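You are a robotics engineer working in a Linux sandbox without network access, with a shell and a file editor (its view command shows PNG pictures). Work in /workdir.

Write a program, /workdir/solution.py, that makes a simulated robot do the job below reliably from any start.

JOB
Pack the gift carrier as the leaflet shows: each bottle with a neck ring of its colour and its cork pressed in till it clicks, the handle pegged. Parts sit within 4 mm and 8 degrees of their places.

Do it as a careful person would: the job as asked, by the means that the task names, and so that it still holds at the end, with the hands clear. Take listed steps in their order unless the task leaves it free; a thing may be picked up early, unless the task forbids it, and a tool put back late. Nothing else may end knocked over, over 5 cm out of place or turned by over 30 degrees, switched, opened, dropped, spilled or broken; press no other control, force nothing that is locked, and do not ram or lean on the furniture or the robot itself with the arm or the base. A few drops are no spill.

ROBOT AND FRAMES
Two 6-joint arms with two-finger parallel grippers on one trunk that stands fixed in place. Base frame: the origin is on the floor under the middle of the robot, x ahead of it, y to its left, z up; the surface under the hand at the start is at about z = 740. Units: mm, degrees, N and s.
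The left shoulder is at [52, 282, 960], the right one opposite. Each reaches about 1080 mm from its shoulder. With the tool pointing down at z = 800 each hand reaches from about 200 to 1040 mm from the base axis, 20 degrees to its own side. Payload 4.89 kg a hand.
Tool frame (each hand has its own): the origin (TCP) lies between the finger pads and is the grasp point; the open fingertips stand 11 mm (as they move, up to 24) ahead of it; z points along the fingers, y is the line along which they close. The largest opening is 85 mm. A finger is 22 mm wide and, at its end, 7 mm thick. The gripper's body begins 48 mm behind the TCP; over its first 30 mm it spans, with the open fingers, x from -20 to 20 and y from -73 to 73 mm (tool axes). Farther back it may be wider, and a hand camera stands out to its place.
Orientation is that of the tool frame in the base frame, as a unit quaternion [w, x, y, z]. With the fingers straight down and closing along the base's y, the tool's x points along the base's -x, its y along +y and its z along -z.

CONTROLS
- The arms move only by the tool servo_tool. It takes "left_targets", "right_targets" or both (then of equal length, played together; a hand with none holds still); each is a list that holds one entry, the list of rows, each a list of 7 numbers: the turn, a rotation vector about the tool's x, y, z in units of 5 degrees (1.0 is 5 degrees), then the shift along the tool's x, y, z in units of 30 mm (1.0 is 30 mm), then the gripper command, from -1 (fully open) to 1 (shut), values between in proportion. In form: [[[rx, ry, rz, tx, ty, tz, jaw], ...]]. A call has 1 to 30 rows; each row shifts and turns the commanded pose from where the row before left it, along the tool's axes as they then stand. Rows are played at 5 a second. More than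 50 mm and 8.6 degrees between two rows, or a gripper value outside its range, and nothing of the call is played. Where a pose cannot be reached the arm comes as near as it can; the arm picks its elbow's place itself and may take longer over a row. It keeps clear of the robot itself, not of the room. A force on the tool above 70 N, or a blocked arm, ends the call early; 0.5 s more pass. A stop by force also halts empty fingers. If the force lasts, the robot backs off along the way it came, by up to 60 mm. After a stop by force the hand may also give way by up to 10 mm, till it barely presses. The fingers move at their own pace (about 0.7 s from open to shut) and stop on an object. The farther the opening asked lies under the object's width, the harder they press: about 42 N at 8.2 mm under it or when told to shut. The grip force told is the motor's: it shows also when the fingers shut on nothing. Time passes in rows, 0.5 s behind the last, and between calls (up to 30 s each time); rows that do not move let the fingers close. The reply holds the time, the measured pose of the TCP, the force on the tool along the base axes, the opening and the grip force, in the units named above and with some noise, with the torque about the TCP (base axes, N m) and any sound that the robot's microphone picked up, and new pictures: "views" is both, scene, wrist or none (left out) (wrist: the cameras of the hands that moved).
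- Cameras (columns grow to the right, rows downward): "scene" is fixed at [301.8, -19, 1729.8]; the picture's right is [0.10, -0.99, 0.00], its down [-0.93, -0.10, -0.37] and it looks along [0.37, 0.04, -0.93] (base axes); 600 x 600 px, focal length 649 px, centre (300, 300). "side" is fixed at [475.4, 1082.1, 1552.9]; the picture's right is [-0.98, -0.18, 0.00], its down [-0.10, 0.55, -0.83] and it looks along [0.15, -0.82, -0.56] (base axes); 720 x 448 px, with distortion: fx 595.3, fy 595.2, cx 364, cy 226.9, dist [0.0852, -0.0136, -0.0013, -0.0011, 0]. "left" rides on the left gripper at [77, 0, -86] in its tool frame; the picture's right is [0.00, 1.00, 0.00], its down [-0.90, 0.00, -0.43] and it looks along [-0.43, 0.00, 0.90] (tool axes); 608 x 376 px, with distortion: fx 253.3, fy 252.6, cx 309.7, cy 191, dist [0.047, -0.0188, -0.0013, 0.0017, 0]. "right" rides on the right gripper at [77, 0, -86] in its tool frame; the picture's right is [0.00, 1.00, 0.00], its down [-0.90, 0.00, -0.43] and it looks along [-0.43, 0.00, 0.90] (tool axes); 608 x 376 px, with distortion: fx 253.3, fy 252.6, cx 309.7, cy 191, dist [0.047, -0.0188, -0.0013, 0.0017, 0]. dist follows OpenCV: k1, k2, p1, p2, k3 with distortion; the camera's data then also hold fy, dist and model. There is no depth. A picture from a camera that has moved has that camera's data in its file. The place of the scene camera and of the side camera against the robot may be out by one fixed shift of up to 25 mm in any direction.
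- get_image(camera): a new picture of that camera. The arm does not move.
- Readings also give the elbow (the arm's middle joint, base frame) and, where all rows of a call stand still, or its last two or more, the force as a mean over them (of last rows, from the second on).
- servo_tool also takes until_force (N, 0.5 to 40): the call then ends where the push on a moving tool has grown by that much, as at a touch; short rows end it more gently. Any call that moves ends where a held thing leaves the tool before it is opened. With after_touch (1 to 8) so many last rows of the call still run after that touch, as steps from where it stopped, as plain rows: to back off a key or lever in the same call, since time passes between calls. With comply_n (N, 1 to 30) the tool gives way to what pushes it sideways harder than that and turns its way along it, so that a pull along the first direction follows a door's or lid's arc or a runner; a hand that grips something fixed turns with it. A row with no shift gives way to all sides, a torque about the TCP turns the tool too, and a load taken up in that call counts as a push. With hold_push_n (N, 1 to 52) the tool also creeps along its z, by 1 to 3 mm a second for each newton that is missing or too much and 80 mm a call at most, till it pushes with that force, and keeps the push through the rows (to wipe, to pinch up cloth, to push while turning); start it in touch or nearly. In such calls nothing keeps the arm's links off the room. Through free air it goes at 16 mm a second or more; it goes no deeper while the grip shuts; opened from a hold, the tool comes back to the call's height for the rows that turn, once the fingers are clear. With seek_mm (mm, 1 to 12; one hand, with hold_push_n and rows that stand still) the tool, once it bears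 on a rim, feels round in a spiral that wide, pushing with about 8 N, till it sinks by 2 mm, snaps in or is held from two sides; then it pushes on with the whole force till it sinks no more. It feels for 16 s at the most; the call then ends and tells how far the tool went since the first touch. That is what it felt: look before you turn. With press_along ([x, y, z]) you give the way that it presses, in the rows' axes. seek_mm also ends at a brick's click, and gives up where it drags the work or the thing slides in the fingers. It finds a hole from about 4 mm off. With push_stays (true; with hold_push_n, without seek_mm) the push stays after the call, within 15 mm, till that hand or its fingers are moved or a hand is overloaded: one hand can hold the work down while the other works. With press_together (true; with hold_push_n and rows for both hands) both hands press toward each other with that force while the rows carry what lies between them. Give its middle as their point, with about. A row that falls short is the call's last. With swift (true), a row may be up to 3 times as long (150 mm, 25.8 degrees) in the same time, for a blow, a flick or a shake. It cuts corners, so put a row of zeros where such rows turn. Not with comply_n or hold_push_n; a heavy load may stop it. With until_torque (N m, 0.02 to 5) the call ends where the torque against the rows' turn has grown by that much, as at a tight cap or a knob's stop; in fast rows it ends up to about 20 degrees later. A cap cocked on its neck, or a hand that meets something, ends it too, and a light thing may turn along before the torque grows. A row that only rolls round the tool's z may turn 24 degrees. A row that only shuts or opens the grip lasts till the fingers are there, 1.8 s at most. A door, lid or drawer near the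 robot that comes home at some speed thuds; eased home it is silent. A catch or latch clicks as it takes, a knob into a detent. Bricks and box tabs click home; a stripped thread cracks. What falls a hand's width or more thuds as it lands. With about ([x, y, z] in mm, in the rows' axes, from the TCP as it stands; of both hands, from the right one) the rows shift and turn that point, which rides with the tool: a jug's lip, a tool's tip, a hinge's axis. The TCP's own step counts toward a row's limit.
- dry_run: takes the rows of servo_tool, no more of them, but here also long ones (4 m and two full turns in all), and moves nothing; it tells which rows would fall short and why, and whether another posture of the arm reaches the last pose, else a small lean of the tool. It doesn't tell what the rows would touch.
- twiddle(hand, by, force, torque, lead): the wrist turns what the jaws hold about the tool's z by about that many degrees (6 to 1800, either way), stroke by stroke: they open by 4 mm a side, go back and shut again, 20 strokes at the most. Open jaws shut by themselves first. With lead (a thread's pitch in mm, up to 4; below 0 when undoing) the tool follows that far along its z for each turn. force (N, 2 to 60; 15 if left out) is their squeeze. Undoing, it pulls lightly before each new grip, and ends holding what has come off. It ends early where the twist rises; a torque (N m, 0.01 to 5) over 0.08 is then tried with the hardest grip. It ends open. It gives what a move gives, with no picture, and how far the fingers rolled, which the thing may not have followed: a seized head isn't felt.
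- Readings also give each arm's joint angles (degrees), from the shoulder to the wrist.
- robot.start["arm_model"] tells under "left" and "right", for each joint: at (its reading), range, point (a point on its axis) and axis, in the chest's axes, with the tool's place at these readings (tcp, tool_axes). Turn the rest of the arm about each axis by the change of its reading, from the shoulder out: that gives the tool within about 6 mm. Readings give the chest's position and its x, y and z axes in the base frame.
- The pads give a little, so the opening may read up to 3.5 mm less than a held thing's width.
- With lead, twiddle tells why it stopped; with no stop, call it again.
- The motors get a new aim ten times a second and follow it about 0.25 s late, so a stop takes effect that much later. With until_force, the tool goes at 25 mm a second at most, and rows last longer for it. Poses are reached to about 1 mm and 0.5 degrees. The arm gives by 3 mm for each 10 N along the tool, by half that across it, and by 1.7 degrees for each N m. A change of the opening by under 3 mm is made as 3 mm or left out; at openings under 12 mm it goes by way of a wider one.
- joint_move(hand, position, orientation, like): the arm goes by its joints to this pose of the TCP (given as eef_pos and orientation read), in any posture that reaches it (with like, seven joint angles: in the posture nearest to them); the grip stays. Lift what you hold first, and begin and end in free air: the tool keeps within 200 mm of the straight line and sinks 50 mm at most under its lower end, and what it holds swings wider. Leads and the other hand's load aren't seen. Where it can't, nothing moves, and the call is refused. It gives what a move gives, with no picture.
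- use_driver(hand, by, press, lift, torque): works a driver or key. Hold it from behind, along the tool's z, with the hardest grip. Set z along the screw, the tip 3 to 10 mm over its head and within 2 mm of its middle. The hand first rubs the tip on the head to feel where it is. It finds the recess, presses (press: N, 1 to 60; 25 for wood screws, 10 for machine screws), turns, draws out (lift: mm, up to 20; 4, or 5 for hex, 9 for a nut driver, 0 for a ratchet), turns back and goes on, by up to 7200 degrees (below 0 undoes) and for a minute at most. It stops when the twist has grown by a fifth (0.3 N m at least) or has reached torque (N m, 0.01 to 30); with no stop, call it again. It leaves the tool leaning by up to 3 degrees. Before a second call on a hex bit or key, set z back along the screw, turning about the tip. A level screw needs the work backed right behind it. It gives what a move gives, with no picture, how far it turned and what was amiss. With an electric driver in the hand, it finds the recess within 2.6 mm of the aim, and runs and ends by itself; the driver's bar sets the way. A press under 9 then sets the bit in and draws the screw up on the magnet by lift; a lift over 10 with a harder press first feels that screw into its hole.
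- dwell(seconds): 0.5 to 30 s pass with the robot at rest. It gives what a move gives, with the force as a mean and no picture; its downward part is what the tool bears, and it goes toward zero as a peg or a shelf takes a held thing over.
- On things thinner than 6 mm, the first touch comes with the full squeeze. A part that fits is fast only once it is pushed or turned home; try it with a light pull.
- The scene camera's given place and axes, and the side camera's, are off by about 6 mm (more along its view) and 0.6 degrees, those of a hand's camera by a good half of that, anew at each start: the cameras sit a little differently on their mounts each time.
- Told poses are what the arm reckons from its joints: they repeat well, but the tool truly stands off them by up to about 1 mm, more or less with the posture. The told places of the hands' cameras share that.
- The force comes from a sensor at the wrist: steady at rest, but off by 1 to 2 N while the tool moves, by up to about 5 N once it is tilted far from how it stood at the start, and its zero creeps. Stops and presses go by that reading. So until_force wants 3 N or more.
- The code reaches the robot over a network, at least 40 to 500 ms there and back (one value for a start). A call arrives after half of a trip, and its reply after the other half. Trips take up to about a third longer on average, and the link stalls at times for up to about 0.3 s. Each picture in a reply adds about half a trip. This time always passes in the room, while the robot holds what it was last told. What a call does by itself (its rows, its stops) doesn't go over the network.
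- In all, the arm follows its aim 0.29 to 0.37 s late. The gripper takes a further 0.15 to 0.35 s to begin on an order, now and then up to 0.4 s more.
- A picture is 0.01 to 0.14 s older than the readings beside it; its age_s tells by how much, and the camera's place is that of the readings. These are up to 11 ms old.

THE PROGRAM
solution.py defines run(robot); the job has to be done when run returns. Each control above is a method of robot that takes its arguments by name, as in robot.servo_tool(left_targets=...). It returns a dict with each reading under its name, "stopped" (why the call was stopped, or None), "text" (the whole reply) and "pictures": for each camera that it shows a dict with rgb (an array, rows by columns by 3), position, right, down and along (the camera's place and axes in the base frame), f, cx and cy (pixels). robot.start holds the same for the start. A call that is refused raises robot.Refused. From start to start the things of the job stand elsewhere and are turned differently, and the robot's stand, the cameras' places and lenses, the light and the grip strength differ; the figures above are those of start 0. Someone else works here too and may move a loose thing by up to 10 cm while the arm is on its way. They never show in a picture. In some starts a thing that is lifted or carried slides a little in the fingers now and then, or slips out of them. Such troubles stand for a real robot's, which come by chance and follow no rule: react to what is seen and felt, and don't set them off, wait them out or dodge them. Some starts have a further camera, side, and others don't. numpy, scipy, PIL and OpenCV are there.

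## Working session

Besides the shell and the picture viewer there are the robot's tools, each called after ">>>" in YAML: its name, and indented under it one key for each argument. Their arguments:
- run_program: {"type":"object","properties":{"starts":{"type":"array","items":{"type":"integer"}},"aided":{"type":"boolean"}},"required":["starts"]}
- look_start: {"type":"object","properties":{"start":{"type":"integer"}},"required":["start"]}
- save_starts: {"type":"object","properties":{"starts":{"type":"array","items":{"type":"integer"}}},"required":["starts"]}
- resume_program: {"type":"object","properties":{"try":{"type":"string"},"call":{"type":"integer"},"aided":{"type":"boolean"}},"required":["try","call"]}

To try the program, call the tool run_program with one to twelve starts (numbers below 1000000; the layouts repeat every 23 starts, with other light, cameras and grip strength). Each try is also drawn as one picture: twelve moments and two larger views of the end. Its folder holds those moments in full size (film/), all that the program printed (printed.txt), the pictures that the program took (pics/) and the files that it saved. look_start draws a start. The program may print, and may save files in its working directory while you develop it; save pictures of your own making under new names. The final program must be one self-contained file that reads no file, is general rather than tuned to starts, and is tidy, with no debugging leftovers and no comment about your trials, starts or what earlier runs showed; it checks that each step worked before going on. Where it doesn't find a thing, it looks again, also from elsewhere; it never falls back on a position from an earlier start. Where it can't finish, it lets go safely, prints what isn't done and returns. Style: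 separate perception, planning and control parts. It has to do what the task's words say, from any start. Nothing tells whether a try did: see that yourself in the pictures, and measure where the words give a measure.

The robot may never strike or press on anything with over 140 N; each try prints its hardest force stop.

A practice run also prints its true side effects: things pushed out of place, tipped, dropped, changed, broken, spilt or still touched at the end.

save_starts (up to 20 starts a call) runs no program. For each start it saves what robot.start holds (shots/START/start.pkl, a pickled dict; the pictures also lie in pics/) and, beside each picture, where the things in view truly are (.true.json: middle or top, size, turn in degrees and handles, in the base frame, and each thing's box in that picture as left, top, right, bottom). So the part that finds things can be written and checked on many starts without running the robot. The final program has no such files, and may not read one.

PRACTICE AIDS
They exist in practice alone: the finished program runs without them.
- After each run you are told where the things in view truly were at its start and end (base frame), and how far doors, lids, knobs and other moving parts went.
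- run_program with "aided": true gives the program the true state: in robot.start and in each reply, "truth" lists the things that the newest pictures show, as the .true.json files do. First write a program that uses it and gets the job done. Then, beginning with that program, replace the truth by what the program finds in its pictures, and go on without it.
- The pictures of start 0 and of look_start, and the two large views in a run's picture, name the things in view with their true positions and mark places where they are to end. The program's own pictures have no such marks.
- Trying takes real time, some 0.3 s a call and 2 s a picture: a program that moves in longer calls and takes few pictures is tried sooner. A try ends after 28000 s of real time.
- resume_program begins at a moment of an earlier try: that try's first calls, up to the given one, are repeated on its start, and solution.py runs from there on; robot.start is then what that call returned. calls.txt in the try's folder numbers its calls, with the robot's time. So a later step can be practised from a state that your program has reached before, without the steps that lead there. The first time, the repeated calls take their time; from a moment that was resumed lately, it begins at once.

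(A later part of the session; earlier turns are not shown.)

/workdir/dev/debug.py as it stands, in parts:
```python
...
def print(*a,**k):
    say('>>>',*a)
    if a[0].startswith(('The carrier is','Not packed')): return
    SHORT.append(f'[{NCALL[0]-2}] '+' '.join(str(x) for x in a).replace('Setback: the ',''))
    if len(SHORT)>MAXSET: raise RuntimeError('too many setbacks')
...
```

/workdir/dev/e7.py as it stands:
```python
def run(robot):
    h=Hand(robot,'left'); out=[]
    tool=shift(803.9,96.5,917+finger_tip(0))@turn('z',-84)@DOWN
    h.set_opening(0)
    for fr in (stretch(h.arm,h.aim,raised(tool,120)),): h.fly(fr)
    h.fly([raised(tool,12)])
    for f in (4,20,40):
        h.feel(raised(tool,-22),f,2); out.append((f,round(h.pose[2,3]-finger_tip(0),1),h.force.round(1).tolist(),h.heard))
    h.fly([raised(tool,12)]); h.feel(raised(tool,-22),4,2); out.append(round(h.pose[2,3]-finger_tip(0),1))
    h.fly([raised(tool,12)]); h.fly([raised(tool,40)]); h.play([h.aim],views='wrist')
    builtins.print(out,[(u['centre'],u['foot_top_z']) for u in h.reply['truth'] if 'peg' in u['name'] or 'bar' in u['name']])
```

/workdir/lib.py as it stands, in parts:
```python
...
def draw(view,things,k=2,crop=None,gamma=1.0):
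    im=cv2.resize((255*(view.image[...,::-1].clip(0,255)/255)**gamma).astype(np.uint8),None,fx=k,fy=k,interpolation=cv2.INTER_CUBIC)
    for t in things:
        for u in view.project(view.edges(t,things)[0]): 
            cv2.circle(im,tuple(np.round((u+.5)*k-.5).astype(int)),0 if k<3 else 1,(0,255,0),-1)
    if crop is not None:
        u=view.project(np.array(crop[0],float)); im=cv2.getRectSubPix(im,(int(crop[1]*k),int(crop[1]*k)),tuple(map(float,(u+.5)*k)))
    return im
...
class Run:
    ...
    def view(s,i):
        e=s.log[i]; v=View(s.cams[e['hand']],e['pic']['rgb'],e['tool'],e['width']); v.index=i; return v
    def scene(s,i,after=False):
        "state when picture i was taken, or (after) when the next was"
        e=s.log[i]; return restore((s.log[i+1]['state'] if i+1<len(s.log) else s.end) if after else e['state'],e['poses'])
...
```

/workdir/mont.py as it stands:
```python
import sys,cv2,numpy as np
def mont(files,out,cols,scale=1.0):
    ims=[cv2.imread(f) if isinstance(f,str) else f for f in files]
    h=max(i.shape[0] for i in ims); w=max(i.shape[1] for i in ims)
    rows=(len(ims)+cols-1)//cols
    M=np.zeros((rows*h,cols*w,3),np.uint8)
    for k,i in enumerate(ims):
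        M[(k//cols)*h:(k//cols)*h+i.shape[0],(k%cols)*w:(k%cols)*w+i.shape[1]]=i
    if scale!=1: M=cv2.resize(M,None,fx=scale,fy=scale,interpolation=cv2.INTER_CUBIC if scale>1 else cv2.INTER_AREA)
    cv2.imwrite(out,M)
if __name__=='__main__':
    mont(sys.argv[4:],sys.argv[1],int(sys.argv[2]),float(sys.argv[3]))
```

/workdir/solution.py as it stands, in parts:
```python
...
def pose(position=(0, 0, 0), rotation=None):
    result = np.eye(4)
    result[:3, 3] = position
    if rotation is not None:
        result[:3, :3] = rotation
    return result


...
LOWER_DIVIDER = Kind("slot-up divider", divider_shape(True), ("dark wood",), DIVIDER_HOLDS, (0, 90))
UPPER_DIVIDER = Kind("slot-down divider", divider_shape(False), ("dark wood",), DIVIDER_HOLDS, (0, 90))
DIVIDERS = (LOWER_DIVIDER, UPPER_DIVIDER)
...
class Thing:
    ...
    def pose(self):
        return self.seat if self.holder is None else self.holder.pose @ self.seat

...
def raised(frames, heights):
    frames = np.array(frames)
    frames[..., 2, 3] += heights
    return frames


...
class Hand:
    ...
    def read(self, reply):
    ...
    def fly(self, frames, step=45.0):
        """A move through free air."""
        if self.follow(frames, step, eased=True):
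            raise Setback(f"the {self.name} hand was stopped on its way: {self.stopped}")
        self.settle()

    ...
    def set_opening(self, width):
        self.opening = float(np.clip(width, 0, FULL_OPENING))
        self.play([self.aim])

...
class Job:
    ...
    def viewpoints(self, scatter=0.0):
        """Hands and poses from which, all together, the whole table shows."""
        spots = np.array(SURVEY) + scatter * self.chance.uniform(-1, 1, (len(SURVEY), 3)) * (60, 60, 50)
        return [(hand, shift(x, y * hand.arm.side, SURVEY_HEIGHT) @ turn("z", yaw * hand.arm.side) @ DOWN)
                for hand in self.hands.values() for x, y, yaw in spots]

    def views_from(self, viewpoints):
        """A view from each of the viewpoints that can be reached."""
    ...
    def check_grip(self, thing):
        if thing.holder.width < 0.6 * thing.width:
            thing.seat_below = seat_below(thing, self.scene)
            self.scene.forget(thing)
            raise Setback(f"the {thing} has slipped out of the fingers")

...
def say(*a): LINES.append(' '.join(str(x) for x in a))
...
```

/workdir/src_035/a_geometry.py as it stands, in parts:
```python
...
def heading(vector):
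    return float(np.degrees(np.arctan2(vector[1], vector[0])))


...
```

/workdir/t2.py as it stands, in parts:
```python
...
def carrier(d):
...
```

View /workdir/v/a.png

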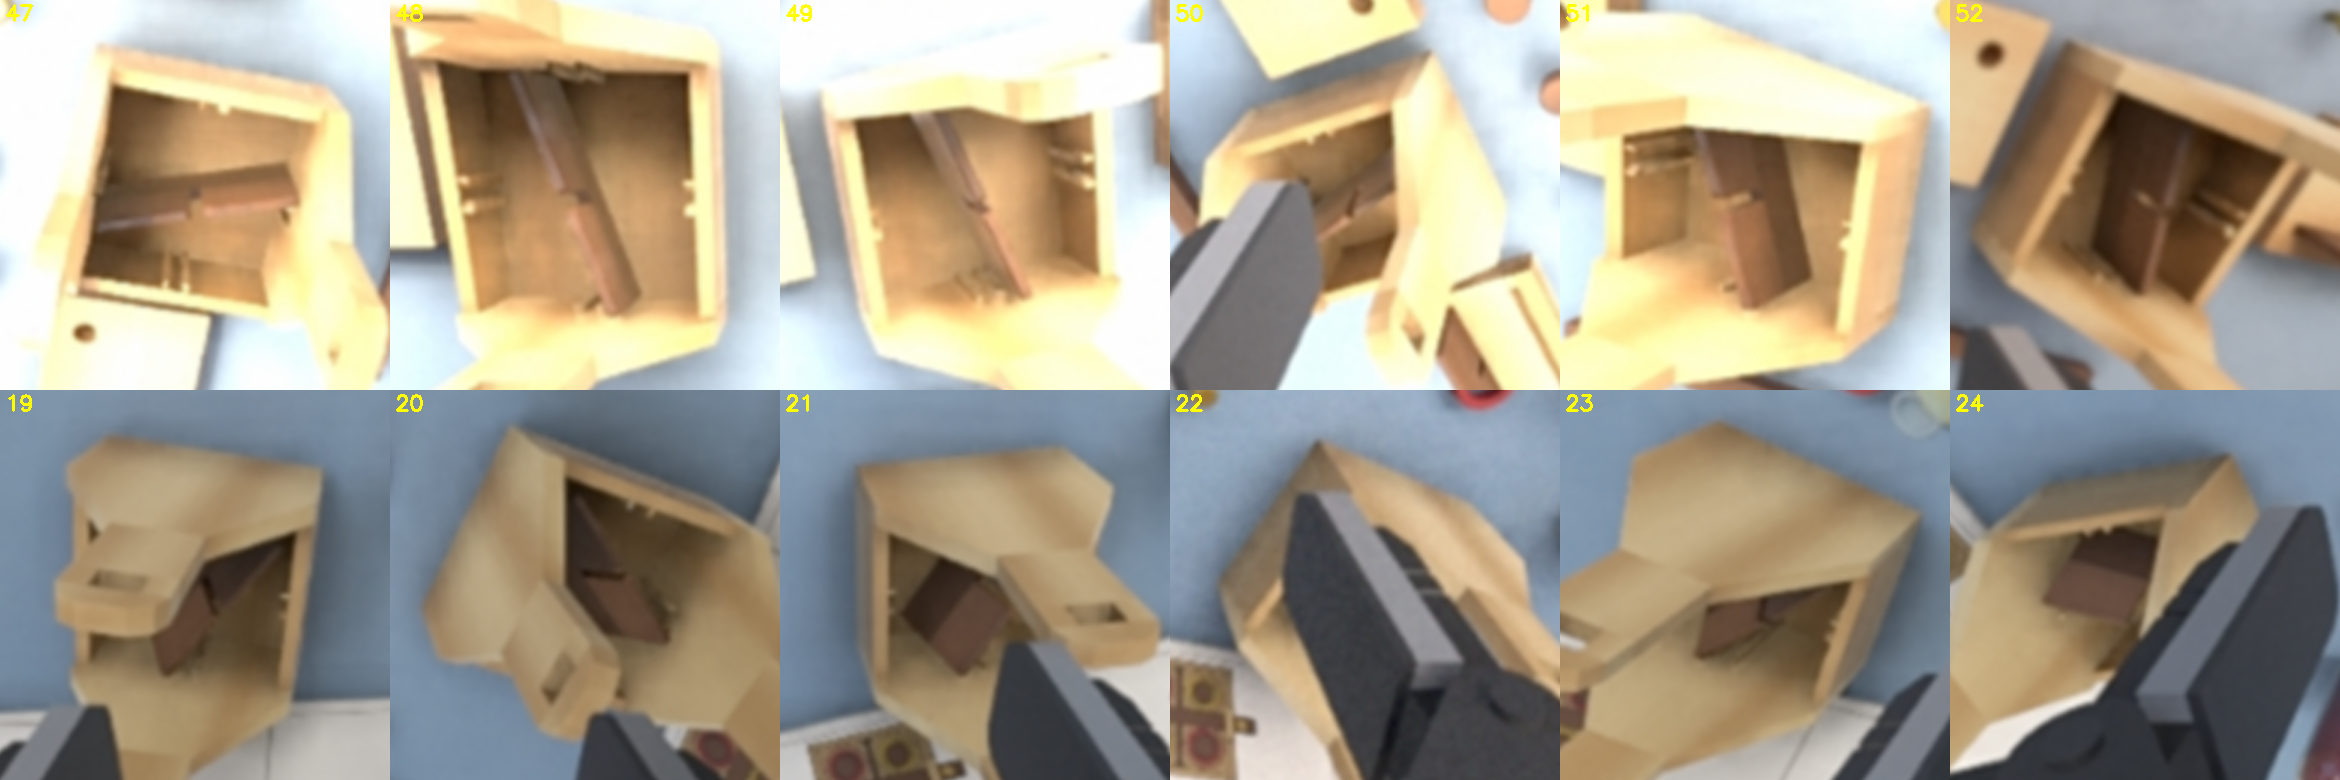

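```bash
cd /workdir && cat > dev/e14.py <<'E'
# practice only: a divider is let go over the carrier; then some views, and the end
PACKING_ORDER=(LOWER_DIVIDER,UPPER_DIVIDER)
_sight=Job.sight; DONE=[]; STOP=globals().get('STOP',True)
def _s(s,t,st):
    tools=_sight(s,t,st)
    seed=int(abs(s.scene.rack.pose[0,3])*1000)%100000
    rng=np.random.default_rng(seed)
    which=DIVIDERS[int(s.scene.rack.pose[1,3]//10)%2]
    if t.kind is which and st.holder is s.scene.carrier and not DONE:
        DONE.append(1); h=t.holder; top=h.aim[2,3]-tools[0][2,3]; up=rng.uniform(0,1)**1.5*top
        h.fly([raised(tools[0],top),raised(tools[0],up)],8)
        say('DROP',t.kind.name,'height',up+st.way[0][2,3]-st.pose[2,3]); SHORT.append('%s %.0f'%(t.kind.name,up+st.way[0][2,3]-st.pose[2,3]))
        h.set_opening(12); h.set_opening(0)
        s.check_grip(t)
    return tools
Job.sight=_s
_fm=Job.find_missing
def _find(s):
    if not DONE or not STOP: return _fm(s)
    spot=s.scene.carrier.pose[:3,3]
    vp=sorted(s.viewpoints(),key=lambda v:np.linalg.norm(v[1][:3,3]-spot))[:6]
    for v in s.views_from(vp): pass
    raise RuntimeError('stop')
Job.find_missing=_find
E
cat mk.sh; sh mk.sh dev/e14.py; python3 -c "import ast;ast.parse(open('/workdir/solution.py').read())"
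```

```text
cat src/[a-f]_*.py dev/debug.py $1 > solution.py && python3 -m py_compile solution.py
```

>>> run_program:
  starts: [140,141,142,144,145,146,148,149,150,152,153,154]
  aided: true

```text
start 140: the program ran to its end; ended at 286 s after 103 calls; force stops 0; side effects: none; picture: runs/036_start140/film.png
truly, at the start (base frame, mm): bottle carrier middle [851.0, 146.0, 828.0], turned -83.0 degrees; slotted divider middle [757.0, 354.0, 772.0], turned -98.0 degrees; slotted divider middle [801.0, 348.0, 772.0], turned -98.0 degrees; small sloe gin bottle middle [1011.0, 117.0, 800.0], turned -115.0 degrees; neck ring middle [649.0, 290.0, 746.0], turned -39.0 degrees; small sloe gin bottle middle [730.0, 191.0, 800.0], turned 140.0 degrees; neck ring middle [730.0, 71.0, 746.0], turned -176.0 degrees; small elderflower bottle middle [653.0, 125.0, 800.0], turned -106.0 degrees; neck ring middle [647.0, -20.0, 746.0], turned 177.0 degrees; small elderflower bottle middle [870.0, 304.0, 800.0], turned 37.0 degrees; neck ring middle [721.0, -64.0, 746.0], turned -64.0 degrees; handle bar middle [935.0, -32.0, 746.0], turned -99.0 degrees; brass peg middle [707.0, 27.0, 754.0], turned -110.0 degrees; brass peg middle [645.0, 70.0, 754.0], turned -157.0 degrees; cork stopper middle [921.0, -171.0, 753.0], turned 115.0 degrees; cork stopper middle [955.0, 211.0, 753.0], turned -173.0 degrees
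truly, at the end (base frame, mm): bottle carrier middle [851.0, 146.0, 828.0], turned -83.0 degrees; slotted divider middle [851.0, 146.0, 774.0], turned -83.0 degrees; slotted divider middle [850.0, 146.0, 802.0], turned 3.0 degrees; small sloe gin bottle middle [1011.0, 117.0, 800.0], turned -115.0 degrees; neck ring middle [649.0, 290.0, 746.0], turned -39.0 degrees; small sloe gin bottle middle [730.0, 191.0, 800.0], turned 140.0 degrees; neck ring middle [730.0, 71.0, 746.0], turned -176.0 degrees; small elderflower bottle middle [653.0, 125.0, 800.0], turned -106.0 degrees; neck ring middle [647.0, -20.0, 746.0], turned 177.0 degrees; small elderflower bottle middle [870.0, 304.0, 800.0], turned 37.0 degrees; neck ring middle [721.0, -64.0, 746.0], turned -64.0 degrees; handle bar middle [935.0, -32.0, 746.0], turned -99.0 degrees; brass peg middle [707.0, 27.0, 754.0], turned -110.0 degrees; brass peg middle [645.0, 70.0, 754.0], turned -157.0 degrees; cork stopper middle [921.0, -171.0, 753.0], turned 115.0 degrees; cork stopper middle [955.0, 211.0, 753.0], turned -173.0 degrees
slot-down divider 65 [86] slot-down divider has slipped out of the fingers. RuntimeError('stop') | packed 1 home 1

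start 141: the program ran to its end; ended at 195 s after 68 calls; force stops 0; side effects: none; picture: runs/036_start141/film.png
truly, at the start (base frame, mm): bottle carrier middle [821.0, 262.0, 828.0], turned 79.0 degrees; slotted divider middle [643.0, 371.0, 772.0], turned -121.0 degrees; slotted divider middle [680.0, 348.0, 772.0], turned -121.0 degrees; small sloe gin bottle middle [552.0, 250.0, 800.0], turned 133.0 degrees; neck ring middle [741.0, -159.0, 746.0], turned 139.0 degrees; small sloe gin bottle middle [973.0, 344.0, 800.0], turned 168.0 degrees; neck ring middle [823.0, -130.0, 746.0], turned -112.0 degrees; small elderflower bottle middle [984.0, 254.0, 800.0], turned 61.0 degrees; neck ring middle [655.0, 69.0, 746.0], turned -115.0 degrees; small elderflower bottle middle [638.0, 226.0, 800.0], turned 101.0 degrees; neck ring middle [548.0, -85.0, 746.0], turned 3.0 degrees; handle bar middle [897.0, 94.0, 746.0], turned 78.0 degrees; brass peg middle [675.0, 116.0, 754.0], turned -58.0 degrees; brass peg middle [791.0, 131.0, 754.0], turned 86.0 degrees; cork stopper middle [993.0, 126.0, 753.0], turned -70.0 degrees; cork stopper middle [648.0, 173.0, 753.0], turned 5.0 degrees
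truly, at the end (base frame, mm): bottle carrier middle [821.0, 262.0, 828.0], turned 79.0 degrees; slotted divider middle [821.0, 262.0, 767.0], turned 124.0 degrees; slotted divider middle [680.0, 348.0, 772.0], turned -121.0 degrees; small sloe gin bottle middle [552.0, 250.0, 800.0], turned 133.0 degrees; neck ring middle [741.0, -159.0, 746.0], turned 139.0 degrees; small sloe gin bottle middle [973.0, 344.0, 800.0], turned 168.0 degrees; neck ring middle [823.0, -130.0, 746.0], turned -112.0 degrees; small elderflower bottle middle [984.0, 254.0, 800.0], turned 61.0 degrees; neck ring middle [655.0, 69.0, 746.0], turned -115.0 degrees; small elderflower bottle middle [638.0, 226.0, 800.0], turned 101.0 degrees; neck ring middle [548.0, -85.0, 746.0], turned 3.0 degrees; handle bar middle [897.0, 94.0, 746.0], turned 78.0 degrees; brass peg middle [675.0, 116.0, 754.0], turned -58.0 degrees; brass peg middle [791.0, 131.0, 754.0], turned 86.0 degrees; cork stopper middle [993.0, 126.0, 753.0], turned -70.0 degrees; cork stopper middle [648.0, 173.0, 753.0], turned 5.0 degrees
slot-up divider 173 [53] slot-up divider has slipped out of the fingers. RuntimeError('stop') | packed 0 home 0

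start 142: the program ran to its end; ended at 252 s after 91 calls; force stops 0; side effects: none; picture: runs/036_start142/film.png
truly, at the start (base frame, mm): bottle carrier middle [852.0, -33.0, 828.0], turned 90.0 degrees; slotted divider middle [750.0, 221.0, 772.0], turned -86.0 degrees; slotted divider middle [794.0, 224.0, 772.0], turned -86.0 degrees; small sloe gin bottle middle [842.0, 330.0, 800.0], turned -136.0 degrees; neck ring middle [648.0, -98.0, 746.0], turned -25.0 degrees; small sloe gin bottle middle [718.0, 61.0, 800.0], turned -90.0 degrees; neck ring middle [601.0, 105.0, 746.0], turned 104.0 degrees; small elderflower bottle middle [1006.0, -52.0, 800.0], turned 50.0 degrees; neck ring middle [683.0, -251.0, 746.0], turned -15.0 degrees; small elderflower bottle middle [993.0, 209.0, 800.0], turned -42.0 degrees; neck ring middle [681.0, -340.0, 746.0], turned 83.0 degrees; handle bar middle [916.0, -209.0, 746.0], turned -87.0 degrees; brass peg middle [871.0, -415.0, 754.0], turned 2.0 degrees; brass peg middle [857.0, 158.0, 754.0], turned -146.0 degrees; cork stopper middle [935.0, 127.0, 753.0], turned -174.0 degrees; cork stopper middle [1028.0, -180.0, 753.0], turned -45.0 degrees
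truly, at the end (base frame, mm): bottle carrier middle [852.0, -33.0, 828.0], turned 90.0 degrees; slotted divider middle [847.0, -32.0, 773.0], turned -39.0 degrees; slotted divider middle [794.0, 224.0, 772.0], turned -86.0 degrees; small sloe gin bottle middle [842.0, 330.0, 800.0], turned -136.0 degrees; neck ring middle [648.0, -98.0, 746.0], turned -25.0 degrees; small sloe gin bottle middle [718.0, 61.0, 800.0], turned -90.0 degrees; neck ring middle [601.0, 105.0, 746.0], turned 104.0 degrees; small elderflower bottle middle [1006.0, -52.0, 800.0], turned 50.0 degrees; neck ring middle [683.0, -251.0, 746.0], turned -15.0 degrees; small elderflower bottle middle [993.0, 209.0, 800.0], turned -42.0 degrees; neck ring middle [681.0, -340.0, 746.0], turned 83.0 degrees; handle bar middle [916.0, -209.0, 746.0], turned -87.0 degrees; brass peg middle [871.0, -415.0, 754.0], turned 2.0 degrees; brass peg middle [857.0, 158.0, 754.0], turned -146.0 degrees; cork stopper middle [935.0, 127.0, 753.0], turned -174.0 degrees; cork stopper middle [1028.0, -180.0, 753.0], turned -45.0 degrees
[41] left hand was stopped on its way: stopped in row 5 (left hand): the held thing left the tool; the commanded pose is now the measured one. [41] slot-up divider has slipped out of the fingers. slot-up divider 126 [71] slot-up divider has slipped out of the fingers. RuntimeError('stop') | packed 0 home 0

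start 144: the program ran to its end; ended at 312 s after 108 calls; force stops 0; side effects: none; picture: runs/036_start144/film.png
truly, at the start (base frame, mm): bottle carrier middle [795.0, 5.0, 828.0], turned -89.0 degrees; slotted divider middle [639.0, 178.0, 772.0], turned -106.0 degrees; slotted divider middle [681.0, 166.0, 772.0], turned -106.0 degrees; small sloe gin bottle middle [677.0, 289.0, 800.0], turned 26.0 degrees; neck ring middle [864.0, 114.0, 746.0], turned 123.0 degrees; small sloe gin bottle middle [908.0, -34.0, 800.0], turned -180.0 degrees; neck ring middle [605.0, -165.0, 746.0], turned -180.0 degrees; small elderflower bottle middle [670.0, 31.0, 800.0], turned -83.0 degrees; neck ring middle [937.0, -102.0, 746.0], turned -20.0 degrees; small elderflower bottle middle [812.0, 179.0, 800.0], turned -71.0 degrees; neck ring middle [940.0, -258.0, 746.0], turned 156.0 degrees; handle bar middle [861.0, -197.0, 746.0], turned -79.0 degrees; brass peg middle [618.0, -5.0, 754.0], turned 10.0 degrees; brass peg middle [926.0, -172.0, 754.0], turned -19.0 degrees; cork stopper middle [560.0, 42.0, 753.0], turned -1.0 degrees; cork stopper middle [627.0, -242.0, 753.0], turned 20.0 degrees
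truly, at the end (base frame, mm): bottle carrier middle [796.0, 7.0, 828.0], turned -89.0 degrees; slotted divider middle [796.0, 7.0, 774.0], turned 91.0 degrees; slotted divider middle [797.0, 6.0, 801.0], turned -178.0 degrees; small sloe gin bottle middle [677.0, 289.0, 800.0], turned 26.0 degrees; neck ring middle [864.0, 114.0, 746.0], turned 123.0 degrees; small sloe gin bottle middle [908.0, -34.0, 800.0], turned -180.0 degrees; neck ring middle [605.0, -165.0, 746.0], turned -180.0 degrees; small elderflower bottle middle [670.0, 31.0, 800.0], turned -83.0 degrees; neck ring middle [937.0, -102.0, 746.0], turned -20.0 degrees; small elderflower bottle middle [812.0, 179.0, 800.0], turned -71.0 degrees; neck ring middle [940.0, -258.0, 746.0], turned 156.0 degrees; handle bar middle [861.0, -197.0, 746.0], turned -79.0 degrees; brass peg middle [618.0, -5.0, 754.0], turned 10.0 degrees; brass peg middle [926.0, -172.0, 754.0], turned -19.0 degrees; cork stopper middle [560.0, 42.0, 753.0], turned -1.0 degrees; cork stopper middle [627.0, -242.0, 753.0], turned 20.0 degrees
slot-down divider 60 [87] slot-down divider has slipped out of the fingers. RuntimeError('stop') | packed 1 home 1

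start 145: the program ran to its end; ended at 934 s after 300 calls; force stops 0; side effects: none; picture: runs/036_start145/film.png
truly, at the start (base frame, mm): bottle carrier middle [633.0, 99.0, 828.0], turned 22.0 degrees; slotted divider middle [635.0, 331.0, 772.0], turned -69.0 degrees; slotted divider middle [676.0, 346.0, 772.0], turned -69.0 degrees; small sloe gin bottle middle [882.0, 266.0, 800.0], turned -9.0 degrees; neck ring middle [955.0, 241.0, 746.0], turned 121.0 degrees; small sloe gin bottle middle [875.0, 501.0, 800.0], turned 30.0 degrees; neck ring middle [892.0, -180.0, 746.0], turned -1.0 degrees; small elderflower bottle middle [833.0, 401.0, 800.0], turned 164.0 degrees; neck ring middle [650.0, -11.0, 746.0], turned -28.0 degrees; small elderflower bottle middle [731.0, 220.0, 800.0], turned 87.0 degrees; neck ring middle [941.0, -125.0, 746.0], turned -126.0 degrees; handle bar middle [918.0, 96.0, 746.0], turned 74.0 degrees; brass peg middle [813.0, 86.0, 754.0], turned 60.0 degrees; brass peg middle [784.0, 260.0, 754.0], turned 86.0 degrees; cork stopper middle [989.0, 110.0, 753.0], turned -8.0 degrees; cork stopper middle [836.0, 196.0, 753.0], turned -171.0 degrees
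truly, at the end (base frame, mm): bottle carrier middle [633.0, 99.0, 828.0], turned 22.0 degrees; slotted divider middle [633.0, 99.0, 774.0], turned -158.0 degrees; slotted divider middle [622.0, 129.0, 811.0], turned -69.0 degrees; small sloe gin bottle middle [882.0, 266.0, 800.0], turned -9.0 degrees; neck ring middle [955.0, 241.0, 746.0], turned 121.0 degrees; small sloe gin bottle middle [875.0, 501.0, 800.0], turned 30.0 degrees; neck ring middle [892.0, -180.0, 746.0], turned -1.0 degrees; small elderflower bottle middle [833.0, 401.0, 800.0], turned 164.0 degrees; neck ring middle [650.0, -11.0, 746.0], turned -28.0 degrees; small elderflower bottle middle [731.0, 220.0, 800.0], turned 87.0 degrees; neck ring middle [941.0, -125.0, 746.0], turned -126.0 degrees; handle bar middle [918.0, 96.0, 746.0], turned 74.0 degrees; brass peg middle [813.0, 86.0, 754.0], turned 60.0 degrees; brass peg middle [784.0, 260.0, 754.0], turned 86.0 degrees; cork stopper middle [989.0, 110.0, 753.0], turned -8.0 degrees; cork stopper middle [836.0, 196.0, 753.0], turned -171.0 degrees
[42] left hand was stopped on its way: stopped in row 6 (left hand): the held thing left the tool; the commanded pose is now the measured one. [42] slot-up divider has slipped out of the fingers. [104] slot-up divider cannot be found. [164] slot-up divider cannot be found. slot-down divider 182 [283] slot-down divider has slipped out of the fingers. RuntimeError('stop') | packed 1 home 1

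start 146: the program ran to its end; ended at 313 s after 110 calls; force stops 0; side effects: none; picture: runs/036_start146/film.png
truly, at the start (base frame, mm): bottle carrier middle [807.0, 7.0, 828.0], turned -92.0 degrees; slotted divider middle [646.0, 137.0, 772.0], turned -95.0 degrees; slotted divider middle [690.0, 134.0, 772.0], turned -95.0 degrees; small sloe gin bottle middle [681.0, 2.0, 800.0], turned 59.0 degrees; neck ring middle [773.0, 178.0, 746.0], turned -137.0 degrees; small sloe gin bottle middle [553.0, 114.0, 800.0], turned 75.0 degrees; neck ring middle [941.0, -216.0, 746.0], turned -51.0 degrees; small elderflower bottle middle [617.0, 272.0, 800.0], turned -170.0 degrees; neck ring middle [687.0, -78.0, 746.0], turned 114.0 degrees; small elderflower bottle middle [879.0, 131.0, 800.0], turned 150.0 degrees; neck ring middle [862.0, -218.0, 746.0], turned -89.0 degrees; handle bar middle [976.0, 14.0, 746.0], turned -74.0 degrees; brass peg middle [926.0, -144.0, 754.0], turned -104.0 degrees; brass peg middle [911.0, -40.0, 754.0], turned -137.0 degrees; cork stopper middle [884.0, -94.0, 753.0], turned 23.0 degrees; cork stopper middle [870.0, -168.0, 753.0], turned 36.0 degrees
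truly, at the end (base frame, mm): bottle carrier middle [807.0, 9.0, 828.0], turned -92.0 degrees; slotted divider middle [808.0, 9.0, 774.0], turned -92.0 degrees; slotted divider middle [806.0, 9.0, 802.0], turned -179.0 degrees; small sloe gin bottle middle [681.0, 2.0, 800.0], turned 59.0 degrees; neck ring middle [773.0, 178.0, 746.0], turned -137.0 degrees; small sloe gin bottle middle [553.0, 114.0, 800.0], turned 75.0 degrees; neck ring middle [941.0, -216.0, 746.0], turned -51.0 degrees; small elderflower bottle middle [617.0, 272.0, 800.0], turned -170.0 degrees; neck ring middle [687.0, -78.0, 746.0], turned 114.0 degrees; small elderflower bottle middle [879.0, 131.0, 800.0], turned 150.0 degrees; neck ring middle [862.0, -218.0, 746.0], turned -89.0 degrees; handle bar middle [976.0, 14.0, 746.0], turned -74.0 degrees; brass peg middle [926.0, -144.0, 754.0], turned -104.0 degrees; brass peg middle [911.0, -40.0, 754.0], turned -137.0 degrees; cork stopper middle [884.0, -94.0, 753.0], turned 23.0 degrees; cork stopper middle [870.0, -168.0, 753.0], turned 36.0 degrees
slot-down divider 125 [88] slot-down divider has slipped out of the fingers. RuntimeError('stop') | packed 1 home 1

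start 148: the program ran to its end; ended at 283 s after 104 calls; force stops 0; side effects: none; picture: runs/036_start148/film.png
truly, at the start (base frame, mm): bottle carrier middle [892.0, 118.0, 828.0], turned 178.0 degrees; slotted divider middle [736.0, 201.0, 772.0], turned -103.0 degrees; slotted divider middle [779.0, 192.0, 772.0], turned -103.0 degrees; small sloe gin bottle middle [851.0, 14.0, 800.0], turned 107.0 degrees; neck ring middle [667.0, -115.0, 746.0], turned 126.0 degrees; small sloe gin bottle middle [631.0, 67.0, 800.0], turned -58.0 degrees; neck ring middle [762.0, 10.0, 746.0], turned 39.0 degrees; small elderflower bottle middle [960.0, 4.0, 800.0], turned 130.0 degrees; neck ring middle [803.0, -344.0, 746.0], turned 168.0 degrees; small elderflower bottle middle [659.0, 255.0, 800.0], turned -155.0 degrees; neck ring middle [569.0, -183.0, 746.0], turned -142.0 degrees; handle bar middle [922.0, -156.0, 746.0], turned -87.0 degrees; brass peg middle [517.0, -88.0, 754.0], turned 88.0 degrees; brass peg middle [920.0, -49.0, 754.0], turned 16.0 degrees; cork stopper middle [980.0, -120.0, 753.0], turned 67.0 degrees; cork stopper middle [744.0, -108.0, 753.0], turned 120.0 degrees
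truly, at the end (base frame, mm): bottle carrier middle [891.0, 118.0, 828.0], turned 178.0 degrees; slotted divider middle [891.0, 118.0, 774.0], turned -2.0 degrees; slotted divider middle [891.0, 117.0, 801.0], turned -91.0 degrees; small sloe gin bottle middle [851.0, 14.0, 800.0], turned 107.0 degrees; neck ring middle [667.0, -115.0, 746.0], turned 126.0 degrees; small sloe gin bottle middle [631.0, 67.0, 800.0], turned -58.0 degrees; neck ring middle [762.0, 10.0, 746.0], turned 39.0 degrees; small elderflower bottle middle [960.0, 4.0, 800.0], turned 130.0 degrees; neck ring middle [803.0, -344.0, 746.0], turned 168.0 degrees; small elderflower bottle middle [659.0, 255.0, 800.0], turned -155.0 degrees; neck ring middle [569.0, -183.0, 746.0], turned -142.0 degrees; handle bar middle [922.0, -156.0, 746.0], turned -87.0 degrees; brass peg middle [517.0, -88.0, 754.0], turned 88.0 degrees; brass peg middle [920.0, -49.0, 754.0], turned 16.0 degrees; cork stopper middle [980.0, -120.0, 753.0], turned 67.0 degrees; cork stopper middle [744.0, -108.0, 753.0], turned 120.0 degrees
slot-down divider 139 [86] slot-down divider has slipped out of the fingers. RuntimeError('stop') | packed 1 home 1

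start 149: the program ran to its end; ended at 321 s after 117 calls; force stops 0; side effects: none; picture: runs/036_start149/film.png
truly, at the start (base frame, mm): bottle carrier middle [594.0, 55.0, 828.0], turned -47.0 degrees; slotted divider middle [607.0, 237.0, 772.0], turned -95.0 degrees; slotted divider middle [651.0, 233.0, 772.0], turned -95.0 degrees; small sloe gin bottle middle [422.0, -27.0, 800.0], turned -72.0 degrees; neck ring middle [339.0, -41.0, 746.0], turned 22.0 degrees; small sloe gin bottle middle [749.0, 93.0, 800.0], turned 120.0 degrees; neck ring middle [519.0, 174.0, 746.0], turned -83.0 degrees; small elderflower bottle middle [440.0, 231.0, 800.0], turned -91.0 degrees; neck ring middle [521.0, -124.0, 746.0], turned -147.0 degrees; small elderflower bottle middle [736.0, 316.0, 800.0], turned 108.0 degrees; neck ring middle [382.0, -181.0, 746.0], turned 142.0 degrees; handle bar middle [715.0, -233.0, 746.0], turned 91.0 degrees; brass peg middle [486.0, 20.0, 754.0], turned -20.0 degrees; brass peg middle [547.0, -276.0, 754.0], turned 128.0 degrees; cork stopper middle [522.0, -226.0, 753.0], turned 139.0 degrees; cork stopper middle [602.0, -279.0, 753.0], turned -74.0 degrees
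truly, at the end (base frame, mm): bottle carrier middle [594.0, 55.0, 828.0], turned -47.0 degrees; slotted divider middle [594.0, 55.0, 774.0], turned -47.0 degrees; slotted divider middle [593.0, 54.0, 801.0], turned 42.0 degrees; small sloe gin bottle middle [422.0, -27.0, 800.0], turned -72.0 degrees; neck ring middle [339.0, -41.0, 746.0], turned 22.0 degrees; small sloe gin bottle middle [749.0, 93.0, 800.0], turned 120.0 degrees; neck ring middle [519.0, 174.0, 746.0], turned -83.0 degrees; small elderflower bottle middle [440.0, 231.0, 800.0], turned -91.0 degrees; neck ring middle [521.0, -124.0, 746.0], turned -147.0 degrees; small elderflower bottle middle [736.0, 316.0, 800.0], turned 108.0 degrees; neck ring middle [382.0, -181.0, 746.0], turned 142.0 degrees; handle bar middle [715.0, -233.0, 746.0], turned 91.0 degrees; brass peg middle [486.0, 20.0, 754.0], turned -20.0 degrees; brass peg middle [547.0, -276.0, 754.0], turned 128.0 degrees; cork stopper middle [522.0, -226.0, 753.0], turned 139.0 degrees; cork stopper middle [602.0, -279.0, 753.0], turned -74.0 degrees
[53] slot-up divider has slid in the fingers. slot-down divider 139 [99] slot-down divider has slipped out of the fingers. RuntimeError('stop') | packed 1 home 1

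start 150: the program ran to its end; ended at 213 s after 71 calls; force stops 0; side effects: none; picture: runs/036_start150/film.png
truly, at the start (base frame, mm): bottle carrier middle [774.0, 89.0, 828.0], turned -100.0 degrees; slotted divider middle [588.0, 235.0, 772.0], turned -75.0 degrees; slotted divider middle [630.0, 246.0, 772.0], turned -75.0 degrees; small sloe gin bottle middle [776.0, 268.0, 800.0], turned 88.0 degrees; neck ring middle [550.0, -54.0, 746.0], turned -77.0 degrees; small sloe gin bottle middle [795.0, 382.0, 800.0], turned 79.0 degrees; neck ring middle [622.0, -71.0, 746.0], turned -156.0 degrees; small elderflower bottle middle [612.0, 112.0, 800.0], turned 27.0 degrees; neck ring middle [583.0, 40.0, 746.0], turned 39.0 degrees; small elderflower bottle middle [889.0, 82.0, 800.0], turned 39.0 degrees; neck ring middle [471.0, -60.0, 746.0], turned 40.0 degrees; handle bar middle [967.0, -162.0, 746.0], turned -27.0 degrees; brass peg middle [877.0, 7.0, 754.0], turned 178.0 degrees; brass peg middle [642.0, -129.0, 754.0], turned 141.0 degrees; cork stopper middle [499.0, 109.0, 753.0], turned -87.0 degrees; cork stopper middle [693.0, 204.0, 753.0], turned 80.0 degrees
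truly, at the end (base frame, mm): bottle carrier middle [774.0, 89.0, 828.0], turned -100.0 degrees; slotted divider middle [774.0, 89.0, 767.0], turned -55.0 degrees; slotted divider middle [630.0, 246.0, 772.0], turned -75.0 degrees; small sloe gin bottle middle [776.0, 268.0, 800.0], turned 88.0 degrees; neck ring middle [550.0, -54.0, 746.0], turned -77.0 degrees; small sloe gin bottle middle [795.0, 382.0, 800.0], turned 79.0 degrees; neck ring middle [622.0, -71.0, 746.0], turned -156.0 degrees; small elderflower bottle middle [612.0, 112.0, 800.0], turned 27.0 degrees; neck ring middle [583.0, 40.0, 746.0], turned 39.0 degrees; small elderflower bottle middle [889.0, 82.0, 800.0], turned 39.0 degrees; neck ring middle [471.0, -60.0, 746.0], turned 40.0 degrees; handle bar middle [967.0, -162.0, 746.0], turned -27.0 degrees; brass peg middle [877.0, 7.0, 754.0], turned 178.0 degrees; brass peg middle [642.0, -129.0, 754.0], turned 141.0 degrees; cork stopper middle [499.0, 109.0, 753.0], turned -87.0 degrees; cork stopper middle [693.0, 204.0, 753.0], turned 80.0 degrees
slot-up divider 150 [53] slot-up divider has slipped out of the fingers. RuntimeError('stop') | packed 0 home 0

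start 152: the program ran to its end; ended at 224 s after 73 calls; force stops 0; side effects: none; picture: runs/036_start152/film.png
truly, at the start (base frame, mm): 
truly, at the end (base frame, mm): bottle carrier middle [764.0, 51.0, 828.0], turned 139.0 degrees; slotted divider middle [764.0, 51.0, 767.0], turned 94.0 degrees; slotted divider middle [701.0, 207.0, 772.0], turned -97.0 degrees; small sloe gin bottle middle [607.0, 66.0, 800.0], turned 54.0 degrees; neck ring middle [571.0, 202.0, 746.0], turned 171.0 degrees; small sloe gin bottle middle [832.0, 255.0, 800.0], turned -107.0 degrees; neck ring middle [692.0, -175.0, 746.0], turned -10.0 degrees; small elderflower bottle middle [811.0, 352.0, 800.0], turned -162.0 degrees; neck ring middle [542.0, -174.0, 746.0], turned -89.0 degrees; small elderflower bottle middle [872.0, 178.0, 800.0], turned 69.0 degrees; neck ring middle [668.0, -256.0, 746.0], turned 0.0 degrees; handle bar middle [905.0, 24.0, 746.0], turned -75.0 degrees; brass peg middle [595.0, -22.0, 754.0], turned -172.0 degrees; brass peg middle [949.0, -228.0, 754.0], turned 127.0 degrees; cork stopper middle [772.0, 192.0, 753.0], turned -15.0 degrees; cork stopper middle [678.0, -328.0, 753.0], turned -79.0 degrees
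slot-up divider 98 [53] slot-up divider has slipped out of the fingers. RuntimeError('stop') | packed 0 home 0

start 153: the program ran to its end; ended at 311 s after 106 calls; force stops 0; side effects: none; picture: runs/036_start153/film.png
truly, at the start (base frame, mm): 
truly, at the end (base frame, mm): bottle carrier middle [828.0, 108.0, 828.0], turned -82.0 degrees; slotted divider middle [827.0, 109.0, 774.0], turned -82.0 degrees; slotted divider middle [827.0, 108.0, 802.0], turned -170.0 degrees; small sloe gin bottle middle [801.0, 325.0, 800.0], turned -15.0 degrees; neck ring middle [610.0, -229.0, 746.0], turned 154.0 degrees; small sloe gin bottle middle [901.0, 278.0, 800.0], turned -169.0 degrees; neck ring middle [675.0, -31.0, 746.0], turned -160.0 degrees; small elderflower bottle middle [506.0, 134.0, 800.0], turned -102.0 degrees; neck ring middle [667.0, -131.0, 746.0], turned 174.0 degrees; small elderflower bottle middle [781.0, 217.0, 800.0], turned 6.0 degrees; neck ring middle [710.0, 31.0, 746.0], turned 113.0 degrees; handle bar middle [893.0, -171.0, 746.0], turned 93.0 degrees; brass peg middle [599.0, 15.0, 754.0], turned -178.0 degrees; brass peg middle [756.0, 5.0, 754.0], turned 77.0 degrees; cork stopper middle [944.0, 70.0, 753.0], turned 83.0 degrees; cork stopper middle [592.0, -173.0, 753.0], turned 150.0 degrees
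slot-down divider 110 [87] slot-down divider has slipped out of the fingers. RuntimeError('stop') | packed 1 home 1

start 154: the program ran to its end; ended at 217 s after 68 calls; force stops 0; side effects: none; picture: runs/036_start154/film.png
truly, at the start (base frame, mm): bottle carrier middle [844.0, 222.0, 828.0], turned -99.0 degrees; slotted divider middle [815.0, 385.0, 772.0], turned -83.0 degrees; slotted divider middle [858.0, 391.0, 772.0], turned -83.0 degrees; small sloe gin bottle middle [547.0, 262.0, 800.0], turned -139.0 degrees; neck ring middle [633.0, 96.0, 746.0], turned 89.0 degrees; small sloe gin bottle middle [956.0, 327.0, 800.0], turned -166.0 degrees; neck ring middle [680.0, 195.0, 746.0], turned 136.0 degrees; small elderflower bottle middle [978.0, 180.0, 800.0], turned -178.0 degrees; neck ring middle [692.0, -20.0, 746.0], turned -159.0 degrees; small elderflower bottle middle [622.0, 445.0, 800.0], turned 144.0 degrees; neck ring middle [745.0, 345.0, 746.0], turned 5.0 degrees; handle bar middle [964.0, -25.0, 746.0], turned 153.0 degrees; brass peg middle [911.0, 126.0, 754.0], turned 165.0 degrees; brass peg middle [726.0, 25.0, 754.0], turned -75.0 degrees; cork stopper middle [716.0, 123.0, 753.0], turned -180.0 degrees; cork stopper middle [954.0, 110.0, 753.0], turned 40.0 degrees
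truly, at the end (base frame, mm): bottle carrier middle [844.0, 222.0, 828.0], turned -99.0 degrees; slotted divider middle [844.0, 222.0, 767.0], turned 126.0 degrees; slotted divider middle [858.0, 391.0, 772.0], turned -83.0 degrees; small sloe gin bottle middle [547.0, 262.0, 800.0], turned -139.0 degrees; neck ring middle [633.0, 96.0, 746.0], turned 89.0 degrees; small sloe gin bottle middle [956.0, 327.0, 800.0], turned -166.0 degrees; neck ring middle [680.0, 195.0, 746.0], turned 136.0 degrees; small elderflower bottle middle [978.0, 180.0, 800.0], turned -178.0 degrees; neck ring middle [692.0, -20.0, 746.0], turned -159.0 degrees; small elderflower bottle middle [622.0, 445.0, 800.0], turned 144.0 degrees; neck ring middle [745.0, 345.0, 746.0], turned 5.0 degrees; handle bar middle [964.0, -25.0, 746.0], turned 153.0 degrees; brass peg middle [911.0, 126.0, 754.0], turned 165.0 degrees; brass peg middle [726.0, 25.0, 754.0], turned -75.0 degrees; cork stopper middle [716.0, 123.0, 753.0], turned -180.0 degrees; cork stopper middle [954.0, 110.0, 753.0], turned 40.0 degrees
slot-up divider 156 [53] slot-up divider has slipped out of the fingers. RuntimeError('stop') | packed 0 home 0
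```

```bash
cd /workdir && export OMP_NUM_THREADS=1 && cat > t54.py <<'E'
from lib import *
o=[]
for n in (141,142,150,152,140,145):
    r=Run(f'036_start{n}'); N=len(r.log); sc=r.scene(N-1)
    T=[u for e in r.log[N-6:] for u in e['truth'] if 'divider' in u['name']]
    print(n,'carrier',sc.carrier.pose[:3,3],round(heading(sc.carrier.pose[:3,0])),{(tuple(u['centre']),u['yaw'],u['tilt'],tuple(u['foot_top_z'])) for u in T})
    for i in range(N-6,N-2):
        im=draw(r.view(i),[],2.5,crop=(sc.carrier.middle-(0,0,50),120),gamma=.8); cv2.putText(im,f'{n}/{i}',(5,20),0,.7,(0,255,255),2); o.append(im)
mont(o,'v/a.png',8)
E
python3 t54.py; grep -n -A22 "slot-up divider has slipped" runs/036_start145/log.txt | cut -c1-200 | head -50
```

```text
141 carrier [821.47 261.96 740.21] 79 {((680.0, 348.0, 772.0), -121.0, 180, (746.0, 798.0)), ((821.0, 262.0, 767.0), 124.0, 48, (747.0, 786.0))}
142 carrier [852.27 -32.75 739.7 ] -90 {((794.0, 224.0, 772.0), -86.0, 180, (746.0, 798.0)), ((847.0, -32.0, 773.0), -39.0, 94, (748.0, 798.0))}
150 carrier [773.62  90.03 739.31] 81 {((630.0, 246.0, 772.0), -75.0, 180, (746.0, 798.0)), ((774.0, 89.0, 767.0), -55.0, 48, (747.0, 786.0))}
152 carrier [764.78  50.51 739.88] -41 {((764.0, 51.0, 767.0), 94.0, 48, (747.0, 786.0)), ((701.0, 207.0, 772.0), -97.0, 180, (746.0, 798.0))}
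140 carrier [849.9  145.96 739.95] -83 {((850.0, 146.0, 802.0), 3.0, 162, (763.0, 842.0)), ((851.0, 146.0, 774.0), -83.0, 0, (748.0, 800.0))}
145 carrier [633.59  99.46 739.74] 22 {((622.0, 129.0, 811.0), -69.0, 131, (758.0, 864.0)), ((633.0, 99.0, 774.0), -158.0, 0, (748.0, 800.0))}
12:>>> Setback: the slot-up divider has slipped out of the fingers.
13-  search 3 ['slot-up divider']
14-  search 6 ['slot-up divider']
15-  search 9 ['slot-up divider']
16-  search 12 ['slot-up divider']
17-  search 14 ['slot-up divider']
18-  search 3 ['slot-up divider']
19-  search 6 ['slot-up divider']
20-  search 9 ['slot-up divider']
21-  search 12 ['slot-up divider']
22-  search 14 ['slot-up divider']
23->>> Setback: the slot-up divider cannot be found.
24-  search 3 ['slot-up divider']
25-  search 6 ['slot-up divider']
26-  search 9 ['slot-up divider']
27-  search 12 ['slot-up divider']
28-  search 14 ['slot-up divider']
29-  search 3 ['slot-up divider']
30-  search 6 ['slot-up divider']
31-  search 9 ['slot-up divider']
32-  search 12 ['slot-up divider']
33-  search 14 ['slot-up divider']
34->>> Setback: the slot-up divider cannot be found.
```

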